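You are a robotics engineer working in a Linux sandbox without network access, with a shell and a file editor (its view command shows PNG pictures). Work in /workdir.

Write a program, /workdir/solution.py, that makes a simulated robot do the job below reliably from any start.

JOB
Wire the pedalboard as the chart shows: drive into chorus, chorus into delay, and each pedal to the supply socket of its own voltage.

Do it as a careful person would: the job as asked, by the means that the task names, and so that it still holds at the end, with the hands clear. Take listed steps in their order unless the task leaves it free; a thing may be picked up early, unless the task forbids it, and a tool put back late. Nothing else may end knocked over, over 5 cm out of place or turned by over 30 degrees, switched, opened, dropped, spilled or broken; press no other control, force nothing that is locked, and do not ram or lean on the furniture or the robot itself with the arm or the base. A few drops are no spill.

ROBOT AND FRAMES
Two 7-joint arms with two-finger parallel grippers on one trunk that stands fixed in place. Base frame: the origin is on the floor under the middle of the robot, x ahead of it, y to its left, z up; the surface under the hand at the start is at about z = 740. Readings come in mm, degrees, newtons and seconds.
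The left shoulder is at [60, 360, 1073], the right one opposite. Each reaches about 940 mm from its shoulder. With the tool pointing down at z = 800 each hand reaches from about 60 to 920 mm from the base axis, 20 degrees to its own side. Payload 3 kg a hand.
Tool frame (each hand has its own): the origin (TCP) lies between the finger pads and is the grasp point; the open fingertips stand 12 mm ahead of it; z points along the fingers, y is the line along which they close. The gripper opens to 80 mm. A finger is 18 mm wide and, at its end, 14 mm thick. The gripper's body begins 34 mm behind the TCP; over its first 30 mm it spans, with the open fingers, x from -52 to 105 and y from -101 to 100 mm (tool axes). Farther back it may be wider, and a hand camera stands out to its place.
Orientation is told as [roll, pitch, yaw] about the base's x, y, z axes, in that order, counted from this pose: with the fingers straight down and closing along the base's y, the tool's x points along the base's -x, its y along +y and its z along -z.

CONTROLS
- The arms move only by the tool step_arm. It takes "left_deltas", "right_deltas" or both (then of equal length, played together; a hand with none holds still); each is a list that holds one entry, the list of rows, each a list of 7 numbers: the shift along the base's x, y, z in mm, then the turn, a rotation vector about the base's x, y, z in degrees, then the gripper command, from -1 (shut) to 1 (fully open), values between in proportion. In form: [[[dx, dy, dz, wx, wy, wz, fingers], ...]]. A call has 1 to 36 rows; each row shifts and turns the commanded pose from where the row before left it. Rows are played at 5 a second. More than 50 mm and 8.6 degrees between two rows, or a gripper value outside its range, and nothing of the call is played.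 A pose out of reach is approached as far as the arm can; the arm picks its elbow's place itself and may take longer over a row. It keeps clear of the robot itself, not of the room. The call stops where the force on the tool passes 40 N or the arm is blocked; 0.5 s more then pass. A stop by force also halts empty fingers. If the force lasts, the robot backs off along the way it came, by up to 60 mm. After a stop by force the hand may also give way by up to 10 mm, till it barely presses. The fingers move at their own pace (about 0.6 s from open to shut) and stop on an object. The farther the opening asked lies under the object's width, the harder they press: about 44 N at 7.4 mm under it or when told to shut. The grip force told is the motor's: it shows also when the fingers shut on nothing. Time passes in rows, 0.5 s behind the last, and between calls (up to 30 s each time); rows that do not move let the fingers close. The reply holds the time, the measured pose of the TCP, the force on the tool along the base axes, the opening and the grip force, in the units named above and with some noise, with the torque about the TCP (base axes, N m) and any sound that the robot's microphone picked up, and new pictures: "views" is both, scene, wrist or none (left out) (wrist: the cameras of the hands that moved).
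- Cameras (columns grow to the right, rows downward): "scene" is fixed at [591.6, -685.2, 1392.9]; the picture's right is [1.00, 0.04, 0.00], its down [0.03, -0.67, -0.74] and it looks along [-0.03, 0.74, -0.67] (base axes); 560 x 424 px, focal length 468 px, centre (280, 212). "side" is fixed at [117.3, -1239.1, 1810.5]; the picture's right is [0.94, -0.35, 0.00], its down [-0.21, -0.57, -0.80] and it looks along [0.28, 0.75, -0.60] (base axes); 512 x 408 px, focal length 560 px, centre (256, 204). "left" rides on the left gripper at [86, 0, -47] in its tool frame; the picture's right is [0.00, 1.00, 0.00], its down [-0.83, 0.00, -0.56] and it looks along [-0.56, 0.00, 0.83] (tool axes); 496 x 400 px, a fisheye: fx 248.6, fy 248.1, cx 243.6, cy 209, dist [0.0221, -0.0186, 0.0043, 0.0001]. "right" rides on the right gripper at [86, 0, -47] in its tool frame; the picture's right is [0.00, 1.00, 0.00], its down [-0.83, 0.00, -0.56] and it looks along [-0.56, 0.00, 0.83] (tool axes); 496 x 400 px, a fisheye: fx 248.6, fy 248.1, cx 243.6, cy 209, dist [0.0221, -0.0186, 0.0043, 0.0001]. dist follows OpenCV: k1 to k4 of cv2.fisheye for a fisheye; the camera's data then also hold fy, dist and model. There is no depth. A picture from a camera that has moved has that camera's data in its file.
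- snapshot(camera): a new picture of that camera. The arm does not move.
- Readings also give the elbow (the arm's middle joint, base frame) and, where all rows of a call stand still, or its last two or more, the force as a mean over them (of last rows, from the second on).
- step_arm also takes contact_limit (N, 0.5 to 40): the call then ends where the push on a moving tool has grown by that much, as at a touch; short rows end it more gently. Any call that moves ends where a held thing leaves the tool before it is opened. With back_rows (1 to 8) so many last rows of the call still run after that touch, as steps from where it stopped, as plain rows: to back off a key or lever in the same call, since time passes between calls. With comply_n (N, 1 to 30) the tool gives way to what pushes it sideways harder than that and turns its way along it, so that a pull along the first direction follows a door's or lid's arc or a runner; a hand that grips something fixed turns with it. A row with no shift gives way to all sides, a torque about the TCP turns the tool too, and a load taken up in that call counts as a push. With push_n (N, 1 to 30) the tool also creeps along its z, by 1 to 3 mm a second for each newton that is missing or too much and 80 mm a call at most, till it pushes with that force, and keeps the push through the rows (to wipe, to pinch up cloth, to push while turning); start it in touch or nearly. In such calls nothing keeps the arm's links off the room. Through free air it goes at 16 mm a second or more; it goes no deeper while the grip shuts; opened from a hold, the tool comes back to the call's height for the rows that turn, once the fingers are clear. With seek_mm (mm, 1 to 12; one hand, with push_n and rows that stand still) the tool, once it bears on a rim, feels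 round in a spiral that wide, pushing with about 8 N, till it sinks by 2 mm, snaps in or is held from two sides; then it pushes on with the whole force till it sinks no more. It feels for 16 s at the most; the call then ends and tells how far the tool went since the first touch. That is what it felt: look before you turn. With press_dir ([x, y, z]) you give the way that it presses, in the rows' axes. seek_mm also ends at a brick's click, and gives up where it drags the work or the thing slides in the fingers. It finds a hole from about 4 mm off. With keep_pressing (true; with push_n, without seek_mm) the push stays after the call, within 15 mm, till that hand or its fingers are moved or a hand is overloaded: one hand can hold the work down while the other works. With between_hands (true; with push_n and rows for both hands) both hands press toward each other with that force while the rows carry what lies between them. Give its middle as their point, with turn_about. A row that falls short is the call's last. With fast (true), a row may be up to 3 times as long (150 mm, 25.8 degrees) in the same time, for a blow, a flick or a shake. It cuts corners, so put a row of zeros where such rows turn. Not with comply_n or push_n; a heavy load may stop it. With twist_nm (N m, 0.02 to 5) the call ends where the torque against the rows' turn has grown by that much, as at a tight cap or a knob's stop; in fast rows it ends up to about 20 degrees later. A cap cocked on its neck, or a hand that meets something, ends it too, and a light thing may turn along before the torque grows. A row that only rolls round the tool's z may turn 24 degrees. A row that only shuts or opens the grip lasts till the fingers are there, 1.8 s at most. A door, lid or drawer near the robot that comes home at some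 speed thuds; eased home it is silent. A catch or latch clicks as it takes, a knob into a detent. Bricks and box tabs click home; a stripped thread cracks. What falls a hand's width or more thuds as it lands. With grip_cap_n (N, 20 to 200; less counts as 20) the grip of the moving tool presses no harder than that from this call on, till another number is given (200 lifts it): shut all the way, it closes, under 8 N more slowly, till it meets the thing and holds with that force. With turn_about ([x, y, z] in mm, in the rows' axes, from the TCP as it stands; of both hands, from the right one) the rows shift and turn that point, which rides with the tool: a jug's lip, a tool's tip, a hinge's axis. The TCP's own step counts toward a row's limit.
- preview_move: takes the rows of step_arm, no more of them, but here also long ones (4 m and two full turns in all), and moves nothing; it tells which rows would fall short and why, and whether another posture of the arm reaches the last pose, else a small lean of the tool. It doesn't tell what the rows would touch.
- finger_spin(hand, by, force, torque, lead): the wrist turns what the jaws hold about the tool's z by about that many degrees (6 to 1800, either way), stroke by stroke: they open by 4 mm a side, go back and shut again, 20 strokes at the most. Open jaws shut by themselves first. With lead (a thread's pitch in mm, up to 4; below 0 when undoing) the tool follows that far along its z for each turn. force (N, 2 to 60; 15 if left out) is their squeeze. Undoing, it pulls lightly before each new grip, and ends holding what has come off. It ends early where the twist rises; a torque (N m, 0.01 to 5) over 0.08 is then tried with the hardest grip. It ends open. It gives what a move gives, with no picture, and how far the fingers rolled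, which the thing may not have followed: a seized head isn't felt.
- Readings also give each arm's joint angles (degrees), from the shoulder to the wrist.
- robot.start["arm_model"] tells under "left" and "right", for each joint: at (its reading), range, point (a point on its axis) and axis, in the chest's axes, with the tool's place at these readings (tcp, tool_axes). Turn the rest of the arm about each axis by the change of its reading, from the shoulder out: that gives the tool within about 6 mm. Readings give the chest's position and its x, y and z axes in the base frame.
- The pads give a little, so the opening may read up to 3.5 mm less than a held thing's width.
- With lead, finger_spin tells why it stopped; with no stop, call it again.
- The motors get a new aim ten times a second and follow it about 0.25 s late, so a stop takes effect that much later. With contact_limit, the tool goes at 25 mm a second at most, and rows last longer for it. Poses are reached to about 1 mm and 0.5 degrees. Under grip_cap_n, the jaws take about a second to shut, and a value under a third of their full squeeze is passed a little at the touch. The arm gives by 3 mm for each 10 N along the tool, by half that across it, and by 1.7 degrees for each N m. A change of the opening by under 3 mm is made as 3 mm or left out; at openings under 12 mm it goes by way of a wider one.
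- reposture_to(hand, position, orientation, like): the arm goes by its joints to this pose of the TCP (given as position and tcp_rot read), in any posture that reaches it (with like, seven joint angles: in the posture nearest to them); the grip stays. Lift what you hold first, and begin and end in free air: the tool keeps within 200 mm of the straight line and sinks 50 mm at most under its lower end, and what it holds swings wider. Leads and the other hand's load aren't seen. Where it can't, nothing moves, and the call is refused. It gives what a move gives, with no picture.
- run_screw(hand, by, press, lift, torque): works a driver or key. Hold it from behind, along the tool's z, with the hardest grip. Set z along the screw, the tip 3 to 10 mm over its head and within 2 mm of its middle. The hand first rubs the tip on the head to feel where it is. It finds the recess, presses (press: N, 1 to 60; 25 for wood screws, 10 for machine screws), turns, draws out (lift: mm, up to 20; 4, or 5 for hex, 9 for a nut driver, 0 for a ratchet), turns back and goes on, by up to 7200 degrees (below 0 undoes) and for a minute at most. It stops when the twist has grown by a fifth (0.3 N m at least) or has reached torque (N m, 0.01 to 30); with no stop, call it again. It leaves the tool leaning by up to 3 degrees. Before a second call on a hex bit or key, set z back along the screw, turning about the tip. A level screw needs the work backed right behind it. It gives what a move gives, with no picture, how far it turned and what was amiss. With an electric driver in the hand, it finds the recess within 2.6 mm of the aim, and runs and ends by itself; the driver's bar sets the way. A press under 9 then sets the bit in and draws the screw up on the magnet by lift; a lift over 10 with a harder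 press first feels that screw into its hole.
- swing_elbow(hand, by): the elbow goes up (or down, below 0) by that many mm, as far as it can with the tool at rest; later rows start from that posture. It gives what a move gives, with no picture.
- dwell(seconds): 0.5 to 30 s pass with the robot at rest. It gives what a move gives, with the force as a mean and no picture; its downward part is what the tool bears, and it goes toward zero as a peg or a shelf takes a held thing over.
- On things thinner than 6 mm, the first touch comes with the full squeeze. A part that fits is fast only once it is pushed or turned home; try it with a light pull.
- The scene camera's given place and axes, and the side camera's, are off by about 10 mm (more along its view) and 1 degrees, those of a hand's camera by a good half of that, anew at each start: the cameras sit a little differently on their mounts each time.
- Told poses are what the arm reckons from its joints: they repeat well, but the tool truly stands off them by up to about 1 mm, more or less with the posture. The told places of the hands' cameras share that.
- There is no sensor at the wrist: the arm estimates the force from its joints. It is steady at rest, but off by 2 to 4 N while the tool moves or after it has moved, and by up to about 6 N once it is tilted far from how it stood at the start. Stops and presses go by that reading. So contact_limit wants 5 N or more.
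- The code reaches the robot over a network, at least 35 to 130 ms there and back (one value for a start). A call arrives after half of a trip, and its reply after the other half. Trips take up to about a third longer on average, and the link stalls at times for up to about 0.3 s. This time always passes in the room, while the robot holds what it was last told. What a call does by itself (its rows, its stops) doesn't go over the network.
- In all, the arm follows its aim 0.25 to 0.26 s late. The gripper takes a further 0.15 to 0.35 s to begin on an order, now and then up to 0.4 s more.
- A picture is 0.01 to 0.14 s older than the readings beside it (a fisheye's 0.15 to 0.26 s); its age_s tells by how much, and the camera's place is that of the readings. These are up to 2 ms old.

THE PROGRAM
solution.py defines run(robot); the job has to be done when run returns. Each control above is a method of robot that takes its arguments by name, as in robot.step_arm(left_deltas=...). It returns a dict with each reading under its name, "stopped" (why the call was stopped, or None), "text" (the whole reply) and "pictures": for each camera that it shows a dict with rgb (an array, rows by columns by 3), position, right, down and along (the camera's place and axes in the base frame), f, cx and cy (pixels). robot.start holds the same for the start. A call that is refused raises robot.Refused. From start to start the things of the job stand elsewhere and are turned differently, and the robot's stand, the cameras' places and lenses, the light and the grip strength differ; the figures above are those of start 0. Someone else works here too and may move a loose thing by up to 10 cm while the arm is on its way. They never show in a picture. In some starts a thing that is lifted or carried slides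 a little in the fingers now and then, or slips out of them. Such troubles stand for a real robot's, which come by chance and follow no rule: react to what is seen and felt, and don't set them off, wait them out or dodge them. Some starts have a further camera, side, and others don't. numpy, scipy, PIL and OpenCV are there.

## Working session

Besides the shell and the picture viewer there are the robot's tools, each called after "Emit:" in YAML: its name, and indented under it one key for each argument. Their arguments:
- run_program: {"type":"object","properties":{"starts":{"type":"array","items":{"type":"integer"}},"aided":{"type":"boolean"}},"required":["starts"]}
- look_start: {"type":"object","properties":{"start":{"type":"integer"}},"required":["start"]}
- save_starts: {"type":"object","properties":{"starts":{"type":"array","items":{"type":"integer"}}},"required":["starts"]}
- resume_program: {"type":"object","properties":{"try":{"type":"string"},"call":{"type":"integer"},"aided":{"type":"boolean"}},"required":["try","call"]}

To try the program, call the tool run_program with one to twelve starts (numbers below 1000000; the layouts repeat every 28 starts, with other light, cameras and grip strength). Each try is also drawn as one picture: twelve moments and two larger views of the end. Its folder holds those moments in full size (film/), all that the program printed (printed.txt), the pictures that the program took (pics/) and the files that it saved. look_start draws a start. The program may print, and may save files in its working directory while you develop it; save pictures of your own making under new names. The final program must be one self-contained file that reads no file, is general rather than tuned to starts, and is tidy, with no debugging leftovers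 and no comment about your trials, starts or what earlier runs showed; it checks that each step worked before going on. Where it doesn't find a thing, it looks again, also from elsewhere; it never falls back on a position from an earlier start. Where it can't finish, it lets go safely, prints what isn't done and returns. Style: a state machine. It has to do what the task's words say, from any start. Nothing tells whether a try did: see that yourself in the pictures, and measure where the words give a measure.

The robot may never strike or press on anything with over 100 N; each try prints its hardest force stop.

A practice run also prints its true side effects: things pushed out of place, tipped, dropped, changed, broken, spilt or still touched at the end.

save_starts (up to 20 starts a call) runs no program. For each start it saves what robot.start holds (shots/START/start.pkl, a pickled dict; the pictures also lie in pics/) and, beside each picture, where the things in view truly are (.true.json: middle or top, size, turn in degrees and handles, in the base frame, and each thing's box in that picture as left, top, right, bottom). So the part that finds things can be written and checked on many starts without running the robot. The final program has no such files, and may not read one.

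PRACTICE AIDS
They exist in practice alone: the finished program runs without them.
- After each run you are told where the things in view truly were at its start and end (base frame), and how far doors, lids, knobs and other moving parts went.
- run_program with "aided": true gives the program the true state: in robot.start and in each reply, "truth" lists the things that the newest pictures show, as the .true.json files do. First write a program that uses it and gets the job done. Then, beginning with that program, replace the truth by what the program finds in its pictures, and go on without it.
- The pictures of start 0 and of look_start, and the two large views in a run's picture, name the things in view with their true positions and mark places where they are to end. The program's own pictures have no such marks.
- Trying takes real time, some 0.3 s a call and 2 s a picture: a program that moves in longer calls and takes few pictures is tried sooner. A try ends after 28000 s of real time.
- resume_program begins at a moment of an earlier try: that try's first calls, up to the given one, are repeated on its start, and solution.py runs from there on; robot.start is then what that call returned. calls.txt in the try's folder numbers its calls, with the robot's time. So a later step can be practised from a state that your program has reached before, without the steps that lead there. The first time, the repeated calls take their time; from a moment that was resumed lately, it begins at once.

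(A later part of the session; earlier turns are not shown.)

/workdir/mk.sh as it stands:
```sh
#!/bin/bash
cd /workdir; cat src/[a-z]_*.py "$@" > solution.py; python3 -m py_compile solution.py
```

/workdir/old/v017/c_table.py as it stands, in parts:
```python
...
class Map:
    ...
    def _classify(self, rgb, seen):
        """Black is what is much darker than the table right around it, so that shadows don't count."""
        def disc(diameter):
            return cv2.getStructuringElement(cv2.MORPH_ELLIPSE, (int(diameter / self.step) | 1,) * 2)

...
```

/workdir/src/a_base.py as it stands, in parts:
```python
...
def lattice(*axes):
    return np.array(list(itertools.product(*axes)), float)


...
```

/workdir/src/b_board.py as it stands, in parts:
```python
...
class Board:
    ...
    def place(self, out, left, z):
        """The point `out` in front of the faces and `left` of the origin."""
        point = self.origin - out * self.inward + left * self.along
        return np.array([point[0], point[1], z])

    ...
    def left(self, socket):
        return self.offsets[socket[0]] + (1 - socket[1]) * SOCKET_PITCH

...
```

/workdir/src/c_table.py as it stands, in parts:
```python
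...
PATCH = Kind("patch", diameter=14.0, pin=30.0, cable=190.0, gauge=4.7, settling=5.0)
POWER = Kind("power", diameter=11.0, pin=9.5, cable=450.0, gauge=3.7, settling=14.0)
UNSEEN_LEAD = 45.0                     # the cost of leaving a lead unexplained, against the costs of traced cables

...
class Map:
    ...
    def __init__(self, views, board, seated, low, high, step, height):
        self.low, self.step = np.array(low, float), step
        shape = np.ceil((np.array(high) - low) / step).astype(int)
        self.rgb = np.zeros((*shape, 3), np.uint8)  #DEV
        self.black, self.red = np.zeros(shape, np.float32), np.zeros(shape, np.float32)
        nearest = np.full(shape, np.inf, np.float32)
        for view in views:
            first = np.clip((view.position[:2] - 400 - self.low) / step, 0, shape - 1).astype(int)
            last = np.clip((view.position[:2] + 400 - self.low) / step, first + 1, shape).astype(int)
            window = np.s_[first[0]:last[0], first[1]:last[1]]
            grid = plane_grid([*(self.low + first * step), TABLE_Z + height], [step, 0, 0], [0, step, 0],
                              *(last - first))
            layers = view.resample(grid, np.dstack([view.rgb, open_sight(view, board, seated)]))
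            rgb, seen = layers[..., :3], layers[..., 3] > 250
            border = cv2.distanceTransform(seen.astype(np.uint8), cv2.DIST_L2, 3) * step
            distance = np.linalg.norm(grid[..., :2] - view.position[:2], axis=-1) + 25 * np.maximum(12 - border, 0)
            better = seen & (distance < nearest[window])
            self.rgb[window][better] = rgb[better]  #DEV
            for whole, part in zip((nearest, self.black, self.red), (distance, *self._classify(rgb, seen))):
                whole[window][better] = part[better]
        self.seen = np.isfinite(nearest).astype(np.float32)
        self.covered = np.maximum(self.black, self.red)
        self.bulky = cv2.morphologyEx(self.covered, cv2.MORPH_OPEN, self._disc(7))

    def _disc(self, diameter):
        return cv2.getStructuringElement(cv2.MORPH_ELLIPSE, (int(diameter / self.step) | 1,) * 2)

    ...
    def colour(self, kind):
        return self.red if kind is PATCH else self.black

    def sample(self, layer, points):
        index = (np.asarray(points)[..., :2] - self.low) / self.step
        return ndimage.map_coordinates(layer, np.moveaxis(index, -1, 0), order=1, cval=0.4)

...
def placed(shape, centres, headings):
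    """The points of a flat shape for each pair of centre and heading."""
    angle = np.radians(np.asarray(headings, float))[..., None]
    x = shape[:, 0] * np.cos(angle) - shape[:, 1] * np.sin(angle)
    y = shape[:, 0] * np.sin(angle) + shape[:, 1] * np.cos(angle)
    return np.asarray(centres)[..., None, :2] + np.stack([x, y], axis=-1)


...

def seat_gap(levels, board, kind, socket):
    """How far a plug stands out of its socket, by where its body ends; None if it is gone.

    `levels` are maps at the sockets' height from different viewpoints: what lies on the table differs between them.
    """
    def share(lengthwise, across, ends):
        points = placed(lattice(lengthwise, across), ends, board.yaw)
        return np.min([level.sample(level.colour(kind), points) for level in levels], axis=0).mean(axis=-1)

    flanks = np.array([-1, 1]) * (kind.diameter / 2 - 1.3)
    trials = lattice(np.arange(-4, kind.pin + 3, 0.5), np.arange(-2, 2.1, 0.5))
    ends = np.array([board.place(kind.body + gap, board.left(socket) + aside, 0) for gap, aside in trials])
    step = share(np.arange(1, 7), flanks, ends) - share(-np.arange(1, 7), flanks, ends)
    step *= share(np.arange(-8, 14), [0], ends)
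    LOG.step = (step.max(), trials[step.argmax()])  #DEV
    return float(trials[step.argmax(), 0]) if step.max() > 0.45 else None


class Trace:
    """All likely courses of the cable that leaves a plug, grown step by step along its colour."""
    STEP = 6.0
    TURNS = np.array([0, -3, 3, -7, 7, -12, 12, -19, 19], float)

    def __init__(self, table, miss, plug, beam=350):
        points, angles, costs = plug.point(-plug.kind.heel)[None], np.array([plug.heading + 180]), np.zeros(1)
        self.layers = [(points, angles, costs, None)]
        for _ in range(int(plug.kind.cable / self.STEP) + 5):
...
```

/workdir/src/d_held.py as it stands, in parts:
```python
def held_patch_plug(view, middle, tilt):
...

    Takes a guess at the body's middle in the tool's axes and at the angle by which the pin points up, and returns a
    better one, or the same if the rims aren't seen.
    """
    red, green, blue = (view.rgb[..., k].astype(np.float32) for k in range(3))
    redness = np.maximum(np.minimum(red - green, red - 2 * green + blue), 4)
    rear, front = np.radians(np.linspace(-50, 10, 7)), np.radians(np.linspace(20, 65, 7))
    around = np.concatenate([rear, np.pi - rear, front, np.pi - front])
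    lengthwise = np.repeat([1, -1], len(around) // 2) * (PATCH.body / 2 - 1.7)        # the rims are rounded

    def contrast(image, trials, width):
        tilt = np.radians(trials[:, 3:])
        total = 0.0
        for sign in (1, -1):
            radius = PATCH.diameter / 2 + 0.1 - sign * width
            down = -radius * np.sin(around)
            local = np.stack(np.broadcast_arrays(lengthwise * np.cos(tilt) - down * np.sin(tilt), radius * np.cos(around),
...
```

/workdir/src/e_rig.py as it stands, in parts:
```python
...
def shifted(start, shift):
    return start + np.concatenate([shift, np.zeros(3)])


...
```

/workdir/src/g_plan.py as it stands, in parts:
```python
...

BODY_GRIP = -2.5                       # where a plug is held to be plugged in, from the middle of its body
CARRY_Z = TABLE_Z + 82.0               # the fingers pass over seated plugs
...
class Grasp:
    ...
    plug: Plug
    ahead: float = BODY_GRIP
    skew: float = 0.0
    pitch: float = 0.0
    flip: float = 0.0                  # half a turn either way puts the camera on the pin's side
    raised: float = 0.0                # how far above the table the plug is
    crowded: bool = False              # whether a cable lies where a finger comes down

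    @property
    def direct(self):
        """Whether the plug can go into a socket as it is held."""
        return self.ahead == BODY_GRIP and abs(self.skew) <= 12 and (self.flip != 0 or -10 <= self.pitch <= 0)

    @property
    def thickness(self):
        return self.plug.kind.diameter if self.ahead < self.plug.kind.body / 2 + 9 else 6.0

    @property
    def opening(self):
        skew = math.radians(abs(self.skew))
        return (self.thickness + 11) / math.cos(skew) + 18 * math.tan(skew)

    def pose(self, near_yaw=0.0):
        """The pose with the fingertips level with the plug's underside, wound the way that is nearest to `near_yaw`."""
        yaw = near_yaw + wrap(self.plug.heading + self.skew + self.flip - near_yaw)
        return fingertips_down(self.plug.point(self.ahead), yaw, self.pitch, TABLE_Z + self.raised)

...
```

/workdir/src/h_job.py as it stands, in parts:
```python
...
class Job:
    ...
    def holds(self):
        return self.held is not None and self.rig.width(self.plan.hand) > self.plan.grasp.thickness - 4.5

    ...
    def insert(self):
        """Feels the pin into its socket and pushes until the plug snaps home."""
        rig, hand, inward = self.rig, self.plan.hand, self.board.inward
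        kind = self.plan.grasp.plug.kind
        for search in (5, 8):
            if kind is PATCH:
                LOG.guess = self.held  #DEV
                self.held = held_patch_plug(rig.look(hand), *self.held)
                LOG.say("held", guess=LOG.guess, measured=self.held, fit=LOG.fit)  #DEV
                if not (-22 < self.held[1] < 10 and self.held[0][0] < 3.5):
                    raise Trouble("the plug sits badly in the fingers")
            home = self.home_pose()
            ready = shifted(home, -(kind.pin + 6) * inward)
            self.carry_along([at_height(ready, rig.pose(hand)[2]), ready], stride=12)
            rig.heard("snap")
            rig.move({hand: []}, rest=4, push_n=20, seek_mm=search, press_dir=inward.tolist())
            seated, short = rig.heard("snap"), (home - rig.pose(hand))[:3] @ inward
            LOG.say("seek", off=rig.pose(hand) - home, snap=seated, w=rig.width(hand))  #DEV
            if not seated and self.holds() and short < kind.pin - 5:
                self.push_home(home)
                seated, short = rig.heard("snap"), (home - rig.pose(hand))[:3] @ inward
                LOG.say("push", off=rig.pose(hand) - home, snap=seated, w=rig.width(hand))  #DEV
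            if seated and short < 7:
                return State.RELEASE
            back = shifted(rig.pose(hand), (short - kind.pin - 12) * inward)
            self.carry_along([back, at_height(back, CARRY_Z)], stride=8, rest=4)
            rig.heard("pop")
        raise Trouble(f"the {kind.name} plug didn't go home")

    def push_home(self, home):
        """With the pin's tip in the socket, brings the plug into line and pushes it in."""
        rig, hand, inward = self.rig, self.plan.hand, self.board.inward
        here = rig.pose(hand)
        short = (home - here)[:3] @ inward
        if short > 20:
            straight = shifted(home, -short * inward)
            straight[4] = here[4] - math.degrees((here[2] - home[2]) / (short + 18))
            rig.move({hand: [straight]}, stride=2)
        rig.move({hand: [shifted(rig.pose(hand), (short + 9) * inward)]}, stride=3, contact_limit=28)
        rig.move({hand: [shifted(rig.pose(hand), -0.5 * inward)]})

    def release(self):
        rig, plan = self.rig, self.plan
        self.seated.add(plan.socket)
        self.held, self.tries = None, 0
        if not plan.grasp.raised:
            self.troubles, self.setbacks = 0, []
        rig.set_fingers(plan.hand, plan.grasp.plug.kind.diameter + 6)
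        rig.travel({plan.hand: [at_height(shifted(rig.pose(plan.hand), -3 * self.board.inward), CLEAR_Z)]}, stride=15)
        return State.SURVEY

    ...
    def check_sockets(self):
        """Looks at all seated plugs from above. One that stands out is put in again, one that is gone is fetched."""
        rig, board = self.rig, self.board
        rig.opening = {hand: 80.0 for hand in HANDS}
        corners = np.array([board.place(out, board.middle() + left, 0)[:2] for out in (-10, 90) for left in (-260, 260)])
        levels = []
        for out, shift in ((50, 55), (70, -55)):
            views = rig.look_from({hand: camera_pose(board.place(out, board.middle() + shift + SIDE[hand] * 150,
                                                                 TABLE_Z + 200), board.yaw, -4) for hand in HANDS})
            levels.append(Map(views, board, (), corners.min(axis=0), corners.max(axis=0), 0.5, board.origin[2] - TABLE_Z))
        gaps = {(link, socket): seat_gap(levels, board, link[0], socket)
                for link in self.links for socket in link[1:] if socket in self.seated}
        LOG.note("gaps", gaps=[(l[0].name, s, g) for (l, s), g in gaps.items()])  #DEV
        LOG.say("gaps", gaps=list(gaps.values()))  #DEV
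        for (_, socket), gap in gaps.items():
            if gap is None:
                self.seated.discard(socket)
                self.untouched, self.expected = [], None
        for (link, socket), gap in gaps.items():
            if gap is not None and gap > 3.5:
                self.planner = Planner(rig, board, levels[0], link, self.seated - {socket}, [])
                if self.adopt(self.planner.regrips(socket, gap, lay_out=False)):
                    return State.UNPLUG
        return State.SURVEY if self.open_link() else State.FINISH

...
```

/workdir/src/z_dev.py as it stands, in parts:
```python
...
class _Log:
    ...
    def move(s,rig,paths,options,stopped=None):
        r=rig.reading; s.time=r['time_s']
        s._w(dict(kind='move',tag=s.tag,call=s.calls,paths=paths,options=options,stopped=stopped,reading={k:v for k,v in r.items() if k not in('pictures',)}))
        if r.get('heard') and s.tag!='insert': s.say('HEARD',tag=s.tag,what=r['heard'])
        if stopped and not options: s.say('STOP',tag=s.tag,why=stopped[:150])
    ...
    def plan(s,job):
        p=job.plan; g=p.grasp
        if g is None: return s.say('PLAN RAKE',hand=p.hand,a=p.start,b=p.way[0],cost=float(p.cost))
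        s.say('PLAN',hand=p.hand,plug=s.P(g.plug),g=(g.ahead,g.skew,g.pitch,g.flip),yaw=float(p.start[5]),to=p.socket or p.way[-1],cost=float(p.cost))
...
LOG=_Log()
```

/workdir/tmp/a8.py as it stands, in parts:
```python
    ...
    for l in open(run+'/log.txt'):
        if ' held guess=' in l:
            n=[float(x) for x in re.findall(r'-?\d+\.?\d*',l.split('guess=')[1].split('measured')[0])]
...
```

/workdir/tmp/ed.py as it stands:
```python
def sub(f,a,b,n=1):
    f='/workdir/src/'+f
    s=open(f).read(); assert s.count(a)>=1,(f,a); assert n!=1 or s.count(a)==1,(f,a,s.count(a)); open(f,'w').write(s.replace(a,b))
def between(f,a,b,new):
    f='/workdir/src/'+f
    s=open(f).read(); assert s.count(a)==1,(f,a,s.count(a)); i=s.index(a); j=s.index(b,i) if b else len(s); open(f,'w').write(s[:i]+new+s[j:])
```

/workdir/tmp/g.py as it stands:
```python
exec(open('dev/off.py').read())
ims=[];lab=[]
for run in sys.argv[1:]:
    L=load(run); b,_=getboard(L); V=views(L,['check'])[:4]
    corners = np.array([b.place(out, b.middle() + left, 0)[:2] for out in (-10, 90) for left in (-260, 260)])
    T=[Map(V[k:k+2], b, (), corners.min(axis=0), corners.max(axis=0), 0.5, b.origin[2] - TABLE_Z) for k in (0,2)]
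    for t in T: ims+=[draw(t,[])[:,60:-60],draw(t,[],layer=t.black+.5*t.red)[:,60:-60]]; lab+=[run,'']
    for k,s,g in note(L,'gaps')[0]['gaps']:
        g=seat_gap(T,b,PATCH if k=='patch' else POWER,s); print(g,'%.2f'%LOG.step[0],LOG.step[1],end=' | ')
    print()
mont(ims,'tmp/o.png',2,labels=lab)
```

View /workdir/tmp/o.png

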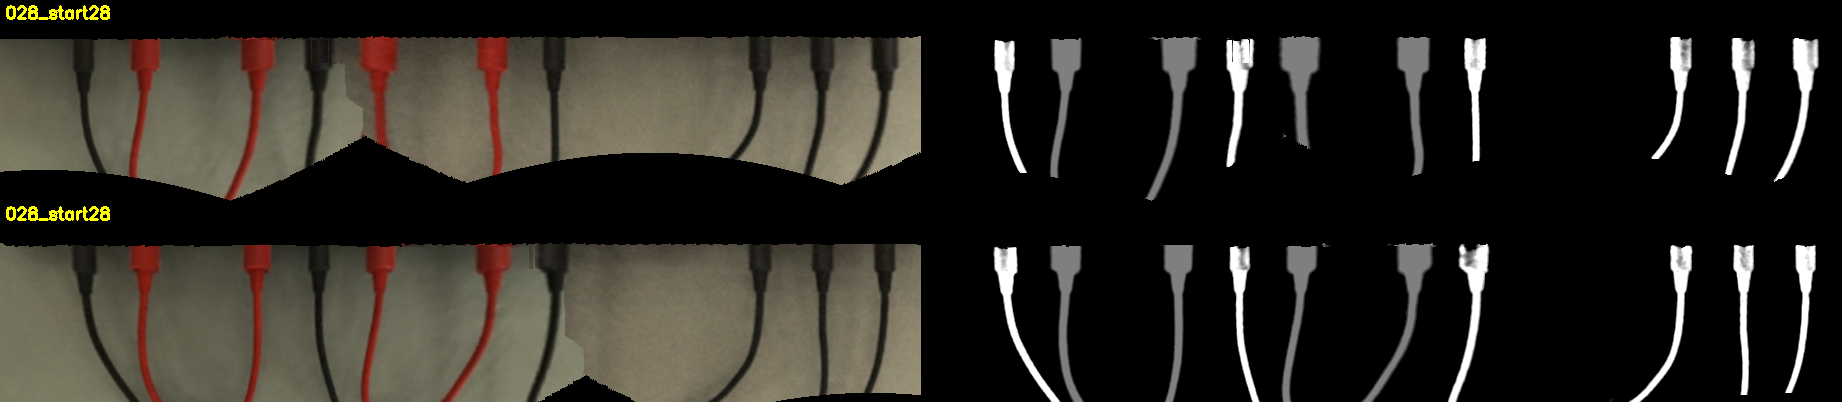

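```bash
cd /workdir; python3 - <<'E'
import sys; sys.path.insert(0,'tmp')
from ed import *
between('c_table.py','def seat_gap(','class Trace:','''def seat_gap(levels, board, kind, socket):
    """How far a plug stands out of its socket, by where its body ends; None if it is gone.

    `levels` are maps at the sockets' height from different viewpoints: what lies on the table differs between them.
    """
    layers = [cv2.morphologyEx(level.colour(kind), cv2.MORPH_CLOSE, level.disc(4)) for level in levels]

    def share(lengthwise, across, ends):
        points = placed(lattice(lengthwise, across), ends, board.yaw)
        return np.min([level.sample(layer, points) for level, layer in zip(levels, layers)], axis=0).mean(axis=-1)

    flanks = np.array([-1, 1]) * (kind.diameter / 2 - 1.3)
    trials = lattice(np.arange(-3, kind.pin + 4, 0.5), np.arange(-2, 2.1, 0.5))
    ends = np.array([board.place(kind.body - RIM + gap, board.left(socket) + aside, 0) for gap, aside in trials])
    filled = share(np.arange(-8, 14), [0], ends)
    step = filled * (share(np.arange(1, 7), flanks, ends) - share(-np.arange(1, 7), flanks, ends))
    LOG.step = (step.max(), trials[step.argmax()], filled[np.abs(trials[:, 0]) < 2].max())  #DEV
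    if step.max() > 0.35:
        return float(trials[step.argmax(), 0])
    return 0.0 if filled[np.abs(trials[:, 0]) < 2].max() > 0.5 else None


''')
s=open('src/c_table.py').read().replace('self._disc(','self.disc(').replace('def _disc(','def disc(')
open('src/c_table.py','w').write(s)
sub('c_table.py','UNSEEN_LEAD = 45.0 ','RIM = 1.6                              # the ends of a plug\'s body are rounded over this length\nUNSEEN_LEAD = 45.0 ')
sub('d_held.py',"(PATCH.body / 2 - 1.7)        # the rims are rounded","(PATCH.body / 2 - RIM)")
sub('h_job.py',"gap is not None and gap > 3.5","gap is not None and gap > 3.0")
E
sed -i 's/LOG.step\[1\],end/LOG.step[1],"%.2f"%LOG.step[2],end/' tmp/g.py;  python3 tmp/g.py 028_start28 021_start39 021_start28 021_start32 021_start52
```

```text
0.0 0.96 [0.  0.5] 1.00 | 0.0 0.97 [0. 0.] 1.00 | 0.5 0.92 [0.5 1. ] 1.00 | 0.0 0.95 [0.  0.5] 1.00 | 0.5 0.81 [0.5 0. ] 0.99 | 0.0 0.78 [0.  0.5] 0.99 | 0.0 0.74 [0.  0.5] 1.00 | -0.5 0.83 [-0.5  0.5] 1.00 | 0.5 0.70 [0.5 0.5] 0.99 | -0.5 0.69 [-0.5  0.5] 0.97 | 
2.5 0.53 [2.5 0. ] 0.64 | 2.5 0.62 [2.5 0. ] 0.66 | 2.5 0.65 [2.5 0. ] 0.72 | 2.0 0.65 [ 2.  -0.5] 0.68 | 10.5 0.37 [10.5 -1.5] 0.52 | 1.5 0.43 [1.5 0. ] 0.61 | 0.0 0.28 [10.5  2. ] 0.51 | 1.5 0.37 [1.5 0.5] 0.65 | 1.0 0.40 [1. 0.] 0.63 | 0.0 0.34 [1. 0.] 0.62 | 
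2.5 0.46 [2.5 0. ] 0.64 | 2.0 0.56 [2. 0.] 0.65 | 2.0 0.63 [2. 1.] 0.70 | 1.5 0.60 [1.5 0. ] 0.68 | 0.0 0.29 [ 3.  -0.5] 0.52 | 1.5 0.35 [1.5 0.5] 0.62 | 0.0 0.26 [10.  2.] 0.59 | 2.0 0.40 [2. 0.] 0.66 | 8.5 0.41 [ 8.5 -1. ] 0.66 | 0.0 0.26 [9. 2.] 0.60 | 
1.5 0.52 [ 1.5 -0.5] 0.67 | 2.5 0.56 [2.5 0. ] 0.66 | 2.0 0.62 [2.  0.5] 0.68 | 1.5 0.64 [ 1.5 -0.5] 0.70 | 0.0 0.27 [ 9.5 -2. ] 0.55 | 2.5 0.37 [2.5 0. ] 0.49 | 0.0 0.16 [ 6.5 -0.5] 0.53 | 0.0 0.31 [10.  2.] 0.60 | 2.5 0.43 [2.5 0.5] 0.59 | 0.0 0.32 [ 2.5 -0.5] 0.54 | 
0.5 0.65 [0.5 0. ] 0.73 | 1.5 0.66 [1.5 0. ] 0.73 | 2.0 0.69 [2.  0.5] 0.74 | 1.0 0.68 [1. 0.] 0.75 | 1.5 0.39 [1.5 0. ] 0.60 | 0.0 0.23 [ 2.5 -0.5] 0.60 | 0.0 0.27 [10.  2.] 0.67 | 0.0 0.28 [9. 2.] 0.60 | 0.0 0.34 [1.5 0. ] 0.66 | 0.0 0.27 [ 2.  -0.5] 0.64 | 
```

```bash
cd /workdir; for r in runs/018_* runs/021_*; do grep -A3 "seek.*snap=False.*w=\(9\|8\|10\)\." $r/log.txt | grep "seek\|push\|TROUBLE" | sed "s|^|${r#runs/} |" | cut -c1-130; done | head -60
```

```text
018_start16 240  431  810 seek off=[-3.5  0.3 -1.5 -0.8  2.3 -1.6] snap=False w=9.4
018_start16 242  433  815 push off=[-3.   0.4 -1.5 -0.9  2.3 -1.6] snap=False w=9.4
018_start16 245  448  843 seek off=[-3.2  0.4 -1.1 -0.8  2.2 -1.3] snap=False w=9.4
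018_start16 247  451  848 push off=[-0.3  0.2 -1.3 -0.9  2.3 -1.3] snap=False w=9.4
018_start16 248  454  853 TROUBLE what=the power plug didn't go home
018_start24 403  747 1276 seek off=[-2.3 -1.   3.5 -0.8  1.8  0.8] snap=False w=9.6
018_start24 405  749 1280 push off=[ 3.5 -0.9  1.8 -1.   2.3  0.8] snap=True w=9.6
021_start28 205  374  724 seek off=[-1.2 -1.1 -1.8 -0.4 -1.7  0.5] snap=False w=9.6
021_start28 207  377  729 push off=[ 1.3 -1.  -2.  -0.6 -2.5  0.6] snap=False w=9.6
021_start28 210  393  767 seek off=[-1.  -0.2 -1.8  0.4 -2.2 -1.3] snap=False w=9.6
021_start28 212  395  773 push off=[ 2.9 -0.4 -1.9  0.2 -2.7 -1.3] snap=True w=9.6
021_start35 431  893 1789 seek off=[-4.   0.5 -1.5 -0.3  1.7  0.2] snap=False w=9.6
021_start35 433  896 1800 push off=[ 2.1  0.4 -3.7 -0.6  2.2  0.2] snap=True w=9.4
021_start40 514  899 1764 seek off=[-8.7 -0.1  8.8  0.1  2.1  0.1] snap=False w=9.4
021_start40 517  906 1783 seek off=[-8.5 -1.1  8.4 -0.1  1.9  0.2] snap=False w=9.4
021_start40 518  908 1790 TROUBLE what=the power plug didn't go home
021_start41 258  512  988 seek off=[-7.3 -0.  -5.4 -0.5  0.8 -1. ] snap=False w=9.9
021_start41 261  534 1044 seek off=[-6.5 -0.3 -8.3  0.   0.7  0.1] snap=False w=10.0
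021_start41 262  537 1051 TROUBLE what=the power plug didn't go home
021_start41 486  938 1861 seek off=[-5.1 -3.3  4.7  0.1  0.   0.2] snap=False w=9.9
021_start41 489  960 1927 seek off=[-5.3 -1.5  6.2  0.1  0.   0.2] snap=False w=10.0
021_start41 490  963 1935 TROUBLE what=the power plug didn't go home
```

```bash
cd /workdir; python3 - <<'E'
import sys; sys.path.insert(0,'tmp')
from ed import *
sub('g_plan.py',"BODY_GRIP = -2.5 ","BODY_GRIP = -4.0 ")
sub('h_job.py',"if not seated and self.holds() and short < kind.pin - 5:","if not seated and self.holds() and short < (kind.pin - 5 if kind is PATCH else kind.pin):")
between('h_job.py','    def push_home(self, home):','    def release(self):','''    def push_home(self, home):
        """With the pin's tip in the socket, brings the plug into line and pushes it in.

        A plug that sits tipped in the fingers leaves the hand too high or too low, which tells how to lean it.
        """
        rig, hand, grasp, inward = self.rig, self.plan.hand, self.plan.grasp, self.board.inward
        here, kind = rig.pose(hand), grasp.plug.kind
        short = (home - here)[:3] @ inward
        if short > 20 or kind is POWER:
            lever = (short + kind.body / 2 - BODY_GRIP) * (-1 if grasp.flip else 1)
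            pitch = np.clip(here[4] - math.degrees((here[2] - home[2]) / lever), *grasp.pitch_range)
            straight = shifted(here, (home - here)[:3] - short * inward)
            straight[2:] = here[2] + lever * math.radians(pitch - here[4]), home[3], pitch, home[5]
            rig.move({hand: [straight]}, stride=2)
            self.held = (self.held[0], pitch)
        rig.move({hand: [shifted(rig.pose(hand), (short + 9) * inward)]}, stride=3, contact_limit=28)
        rig.move({hand: [shifted(rig.pose(hand), -0.5 * inward)]})

''')
sub('g_plan.py','''    @property
    def thickness(self):''','''    @property
    def pitch_range(self):
        """How the hand may lean at a socket without touching the boxes or their knobs."""
        return (2, 25) if self.flip else (-22, 10)

    @property
    def thickness(self):''')
sub('h_job.py',"if not (-22 < self.held[1] < 10 and self.held[0][0] < 3.5):","""least, most = self.plan.grasp.pitch_range
                if not (least < self.held[1] < most and self.held[0][0] < 2):""")
E
./mk.sh; grep -h " held " runs/021_*/log.txt | cut -c15- | sed 's/held guess=//' | awk 'NR%3==0' | head -24
```

```text
([-3.   0.   6.2] 0) measured=([-2.5  0.   6.5] 1.7) fit=-25.7
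([-2.  -0.   5.5] 0) measured=([-3.3  0.   3.6] 1.9) fit=-26.1
STOP tag=carry why=stopped in row 20 (left hand): the held thing left the tool; the commanded pose is now the measured one
([-1.2 -0.   7.3] -10) measured=([-3.2  0.   6.8] -8.5) fit=-18.8
([-2.3  0.   5.5] 0) measured=([-3.7 -0.   4.5] -0.0) fit=-22.3
([-2.5 -0.   5.7] 0) measured=([-3.5 -0.   4.7] -1.2) fit=-26.2
([-2.6 -0.   5.7] 0) measured=([-3.4  0.   5.9] -2.0) fit=-26.6
([-2.8  0.   6.4] 0) measured=([-2.9 -0.   5.8] 1.5) fit=-36.9
([-2.5 -0.   6.3] 0) measured=([-3.  -0.   5.8] 0.5) fit=-29.8
([-2.8 -0.   6.5] 0) measured=([-3.7 -0.   5.6] 1.1) fit=-37.8
([-2.5  0.   6.2] 0) measured=([-2.6  0.   6. ] 0.9) fit=-26.7
([-2.7 -0.   5.7] 0) measured=([-3.   0.   5.6] -0.5) fit=-31.1
STOP tag=carry why=stopped in row 19 (left hand): the held thing left the tool; the commanded pose is now the measured one
TROUBLE what=stopped in row 16 (left hand): the held thing left the tool; the commanded pose is now the measured one
([-1.4 -0.   6.6] -10) measured=([-1.4 -0.   6.5] -10.3) fit=-29.9
([-2.7  0.   9.2] 0) measured=([-3.  -0.   8.5] 2.0) fit=-27.8
([-3.3 -0.   6.5] 0) measured=([-4.7 -0.   5.7] 0.1) fit=-27.7
([-2.3 -0.   5.8] 0) measured=([-2.  -0.   5.8] -0.9) fit=-31.0
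([-2.8  0.   5.7] 0) measured=([-4.4 -0.   5.6] -1.6) fit=-24.2
```

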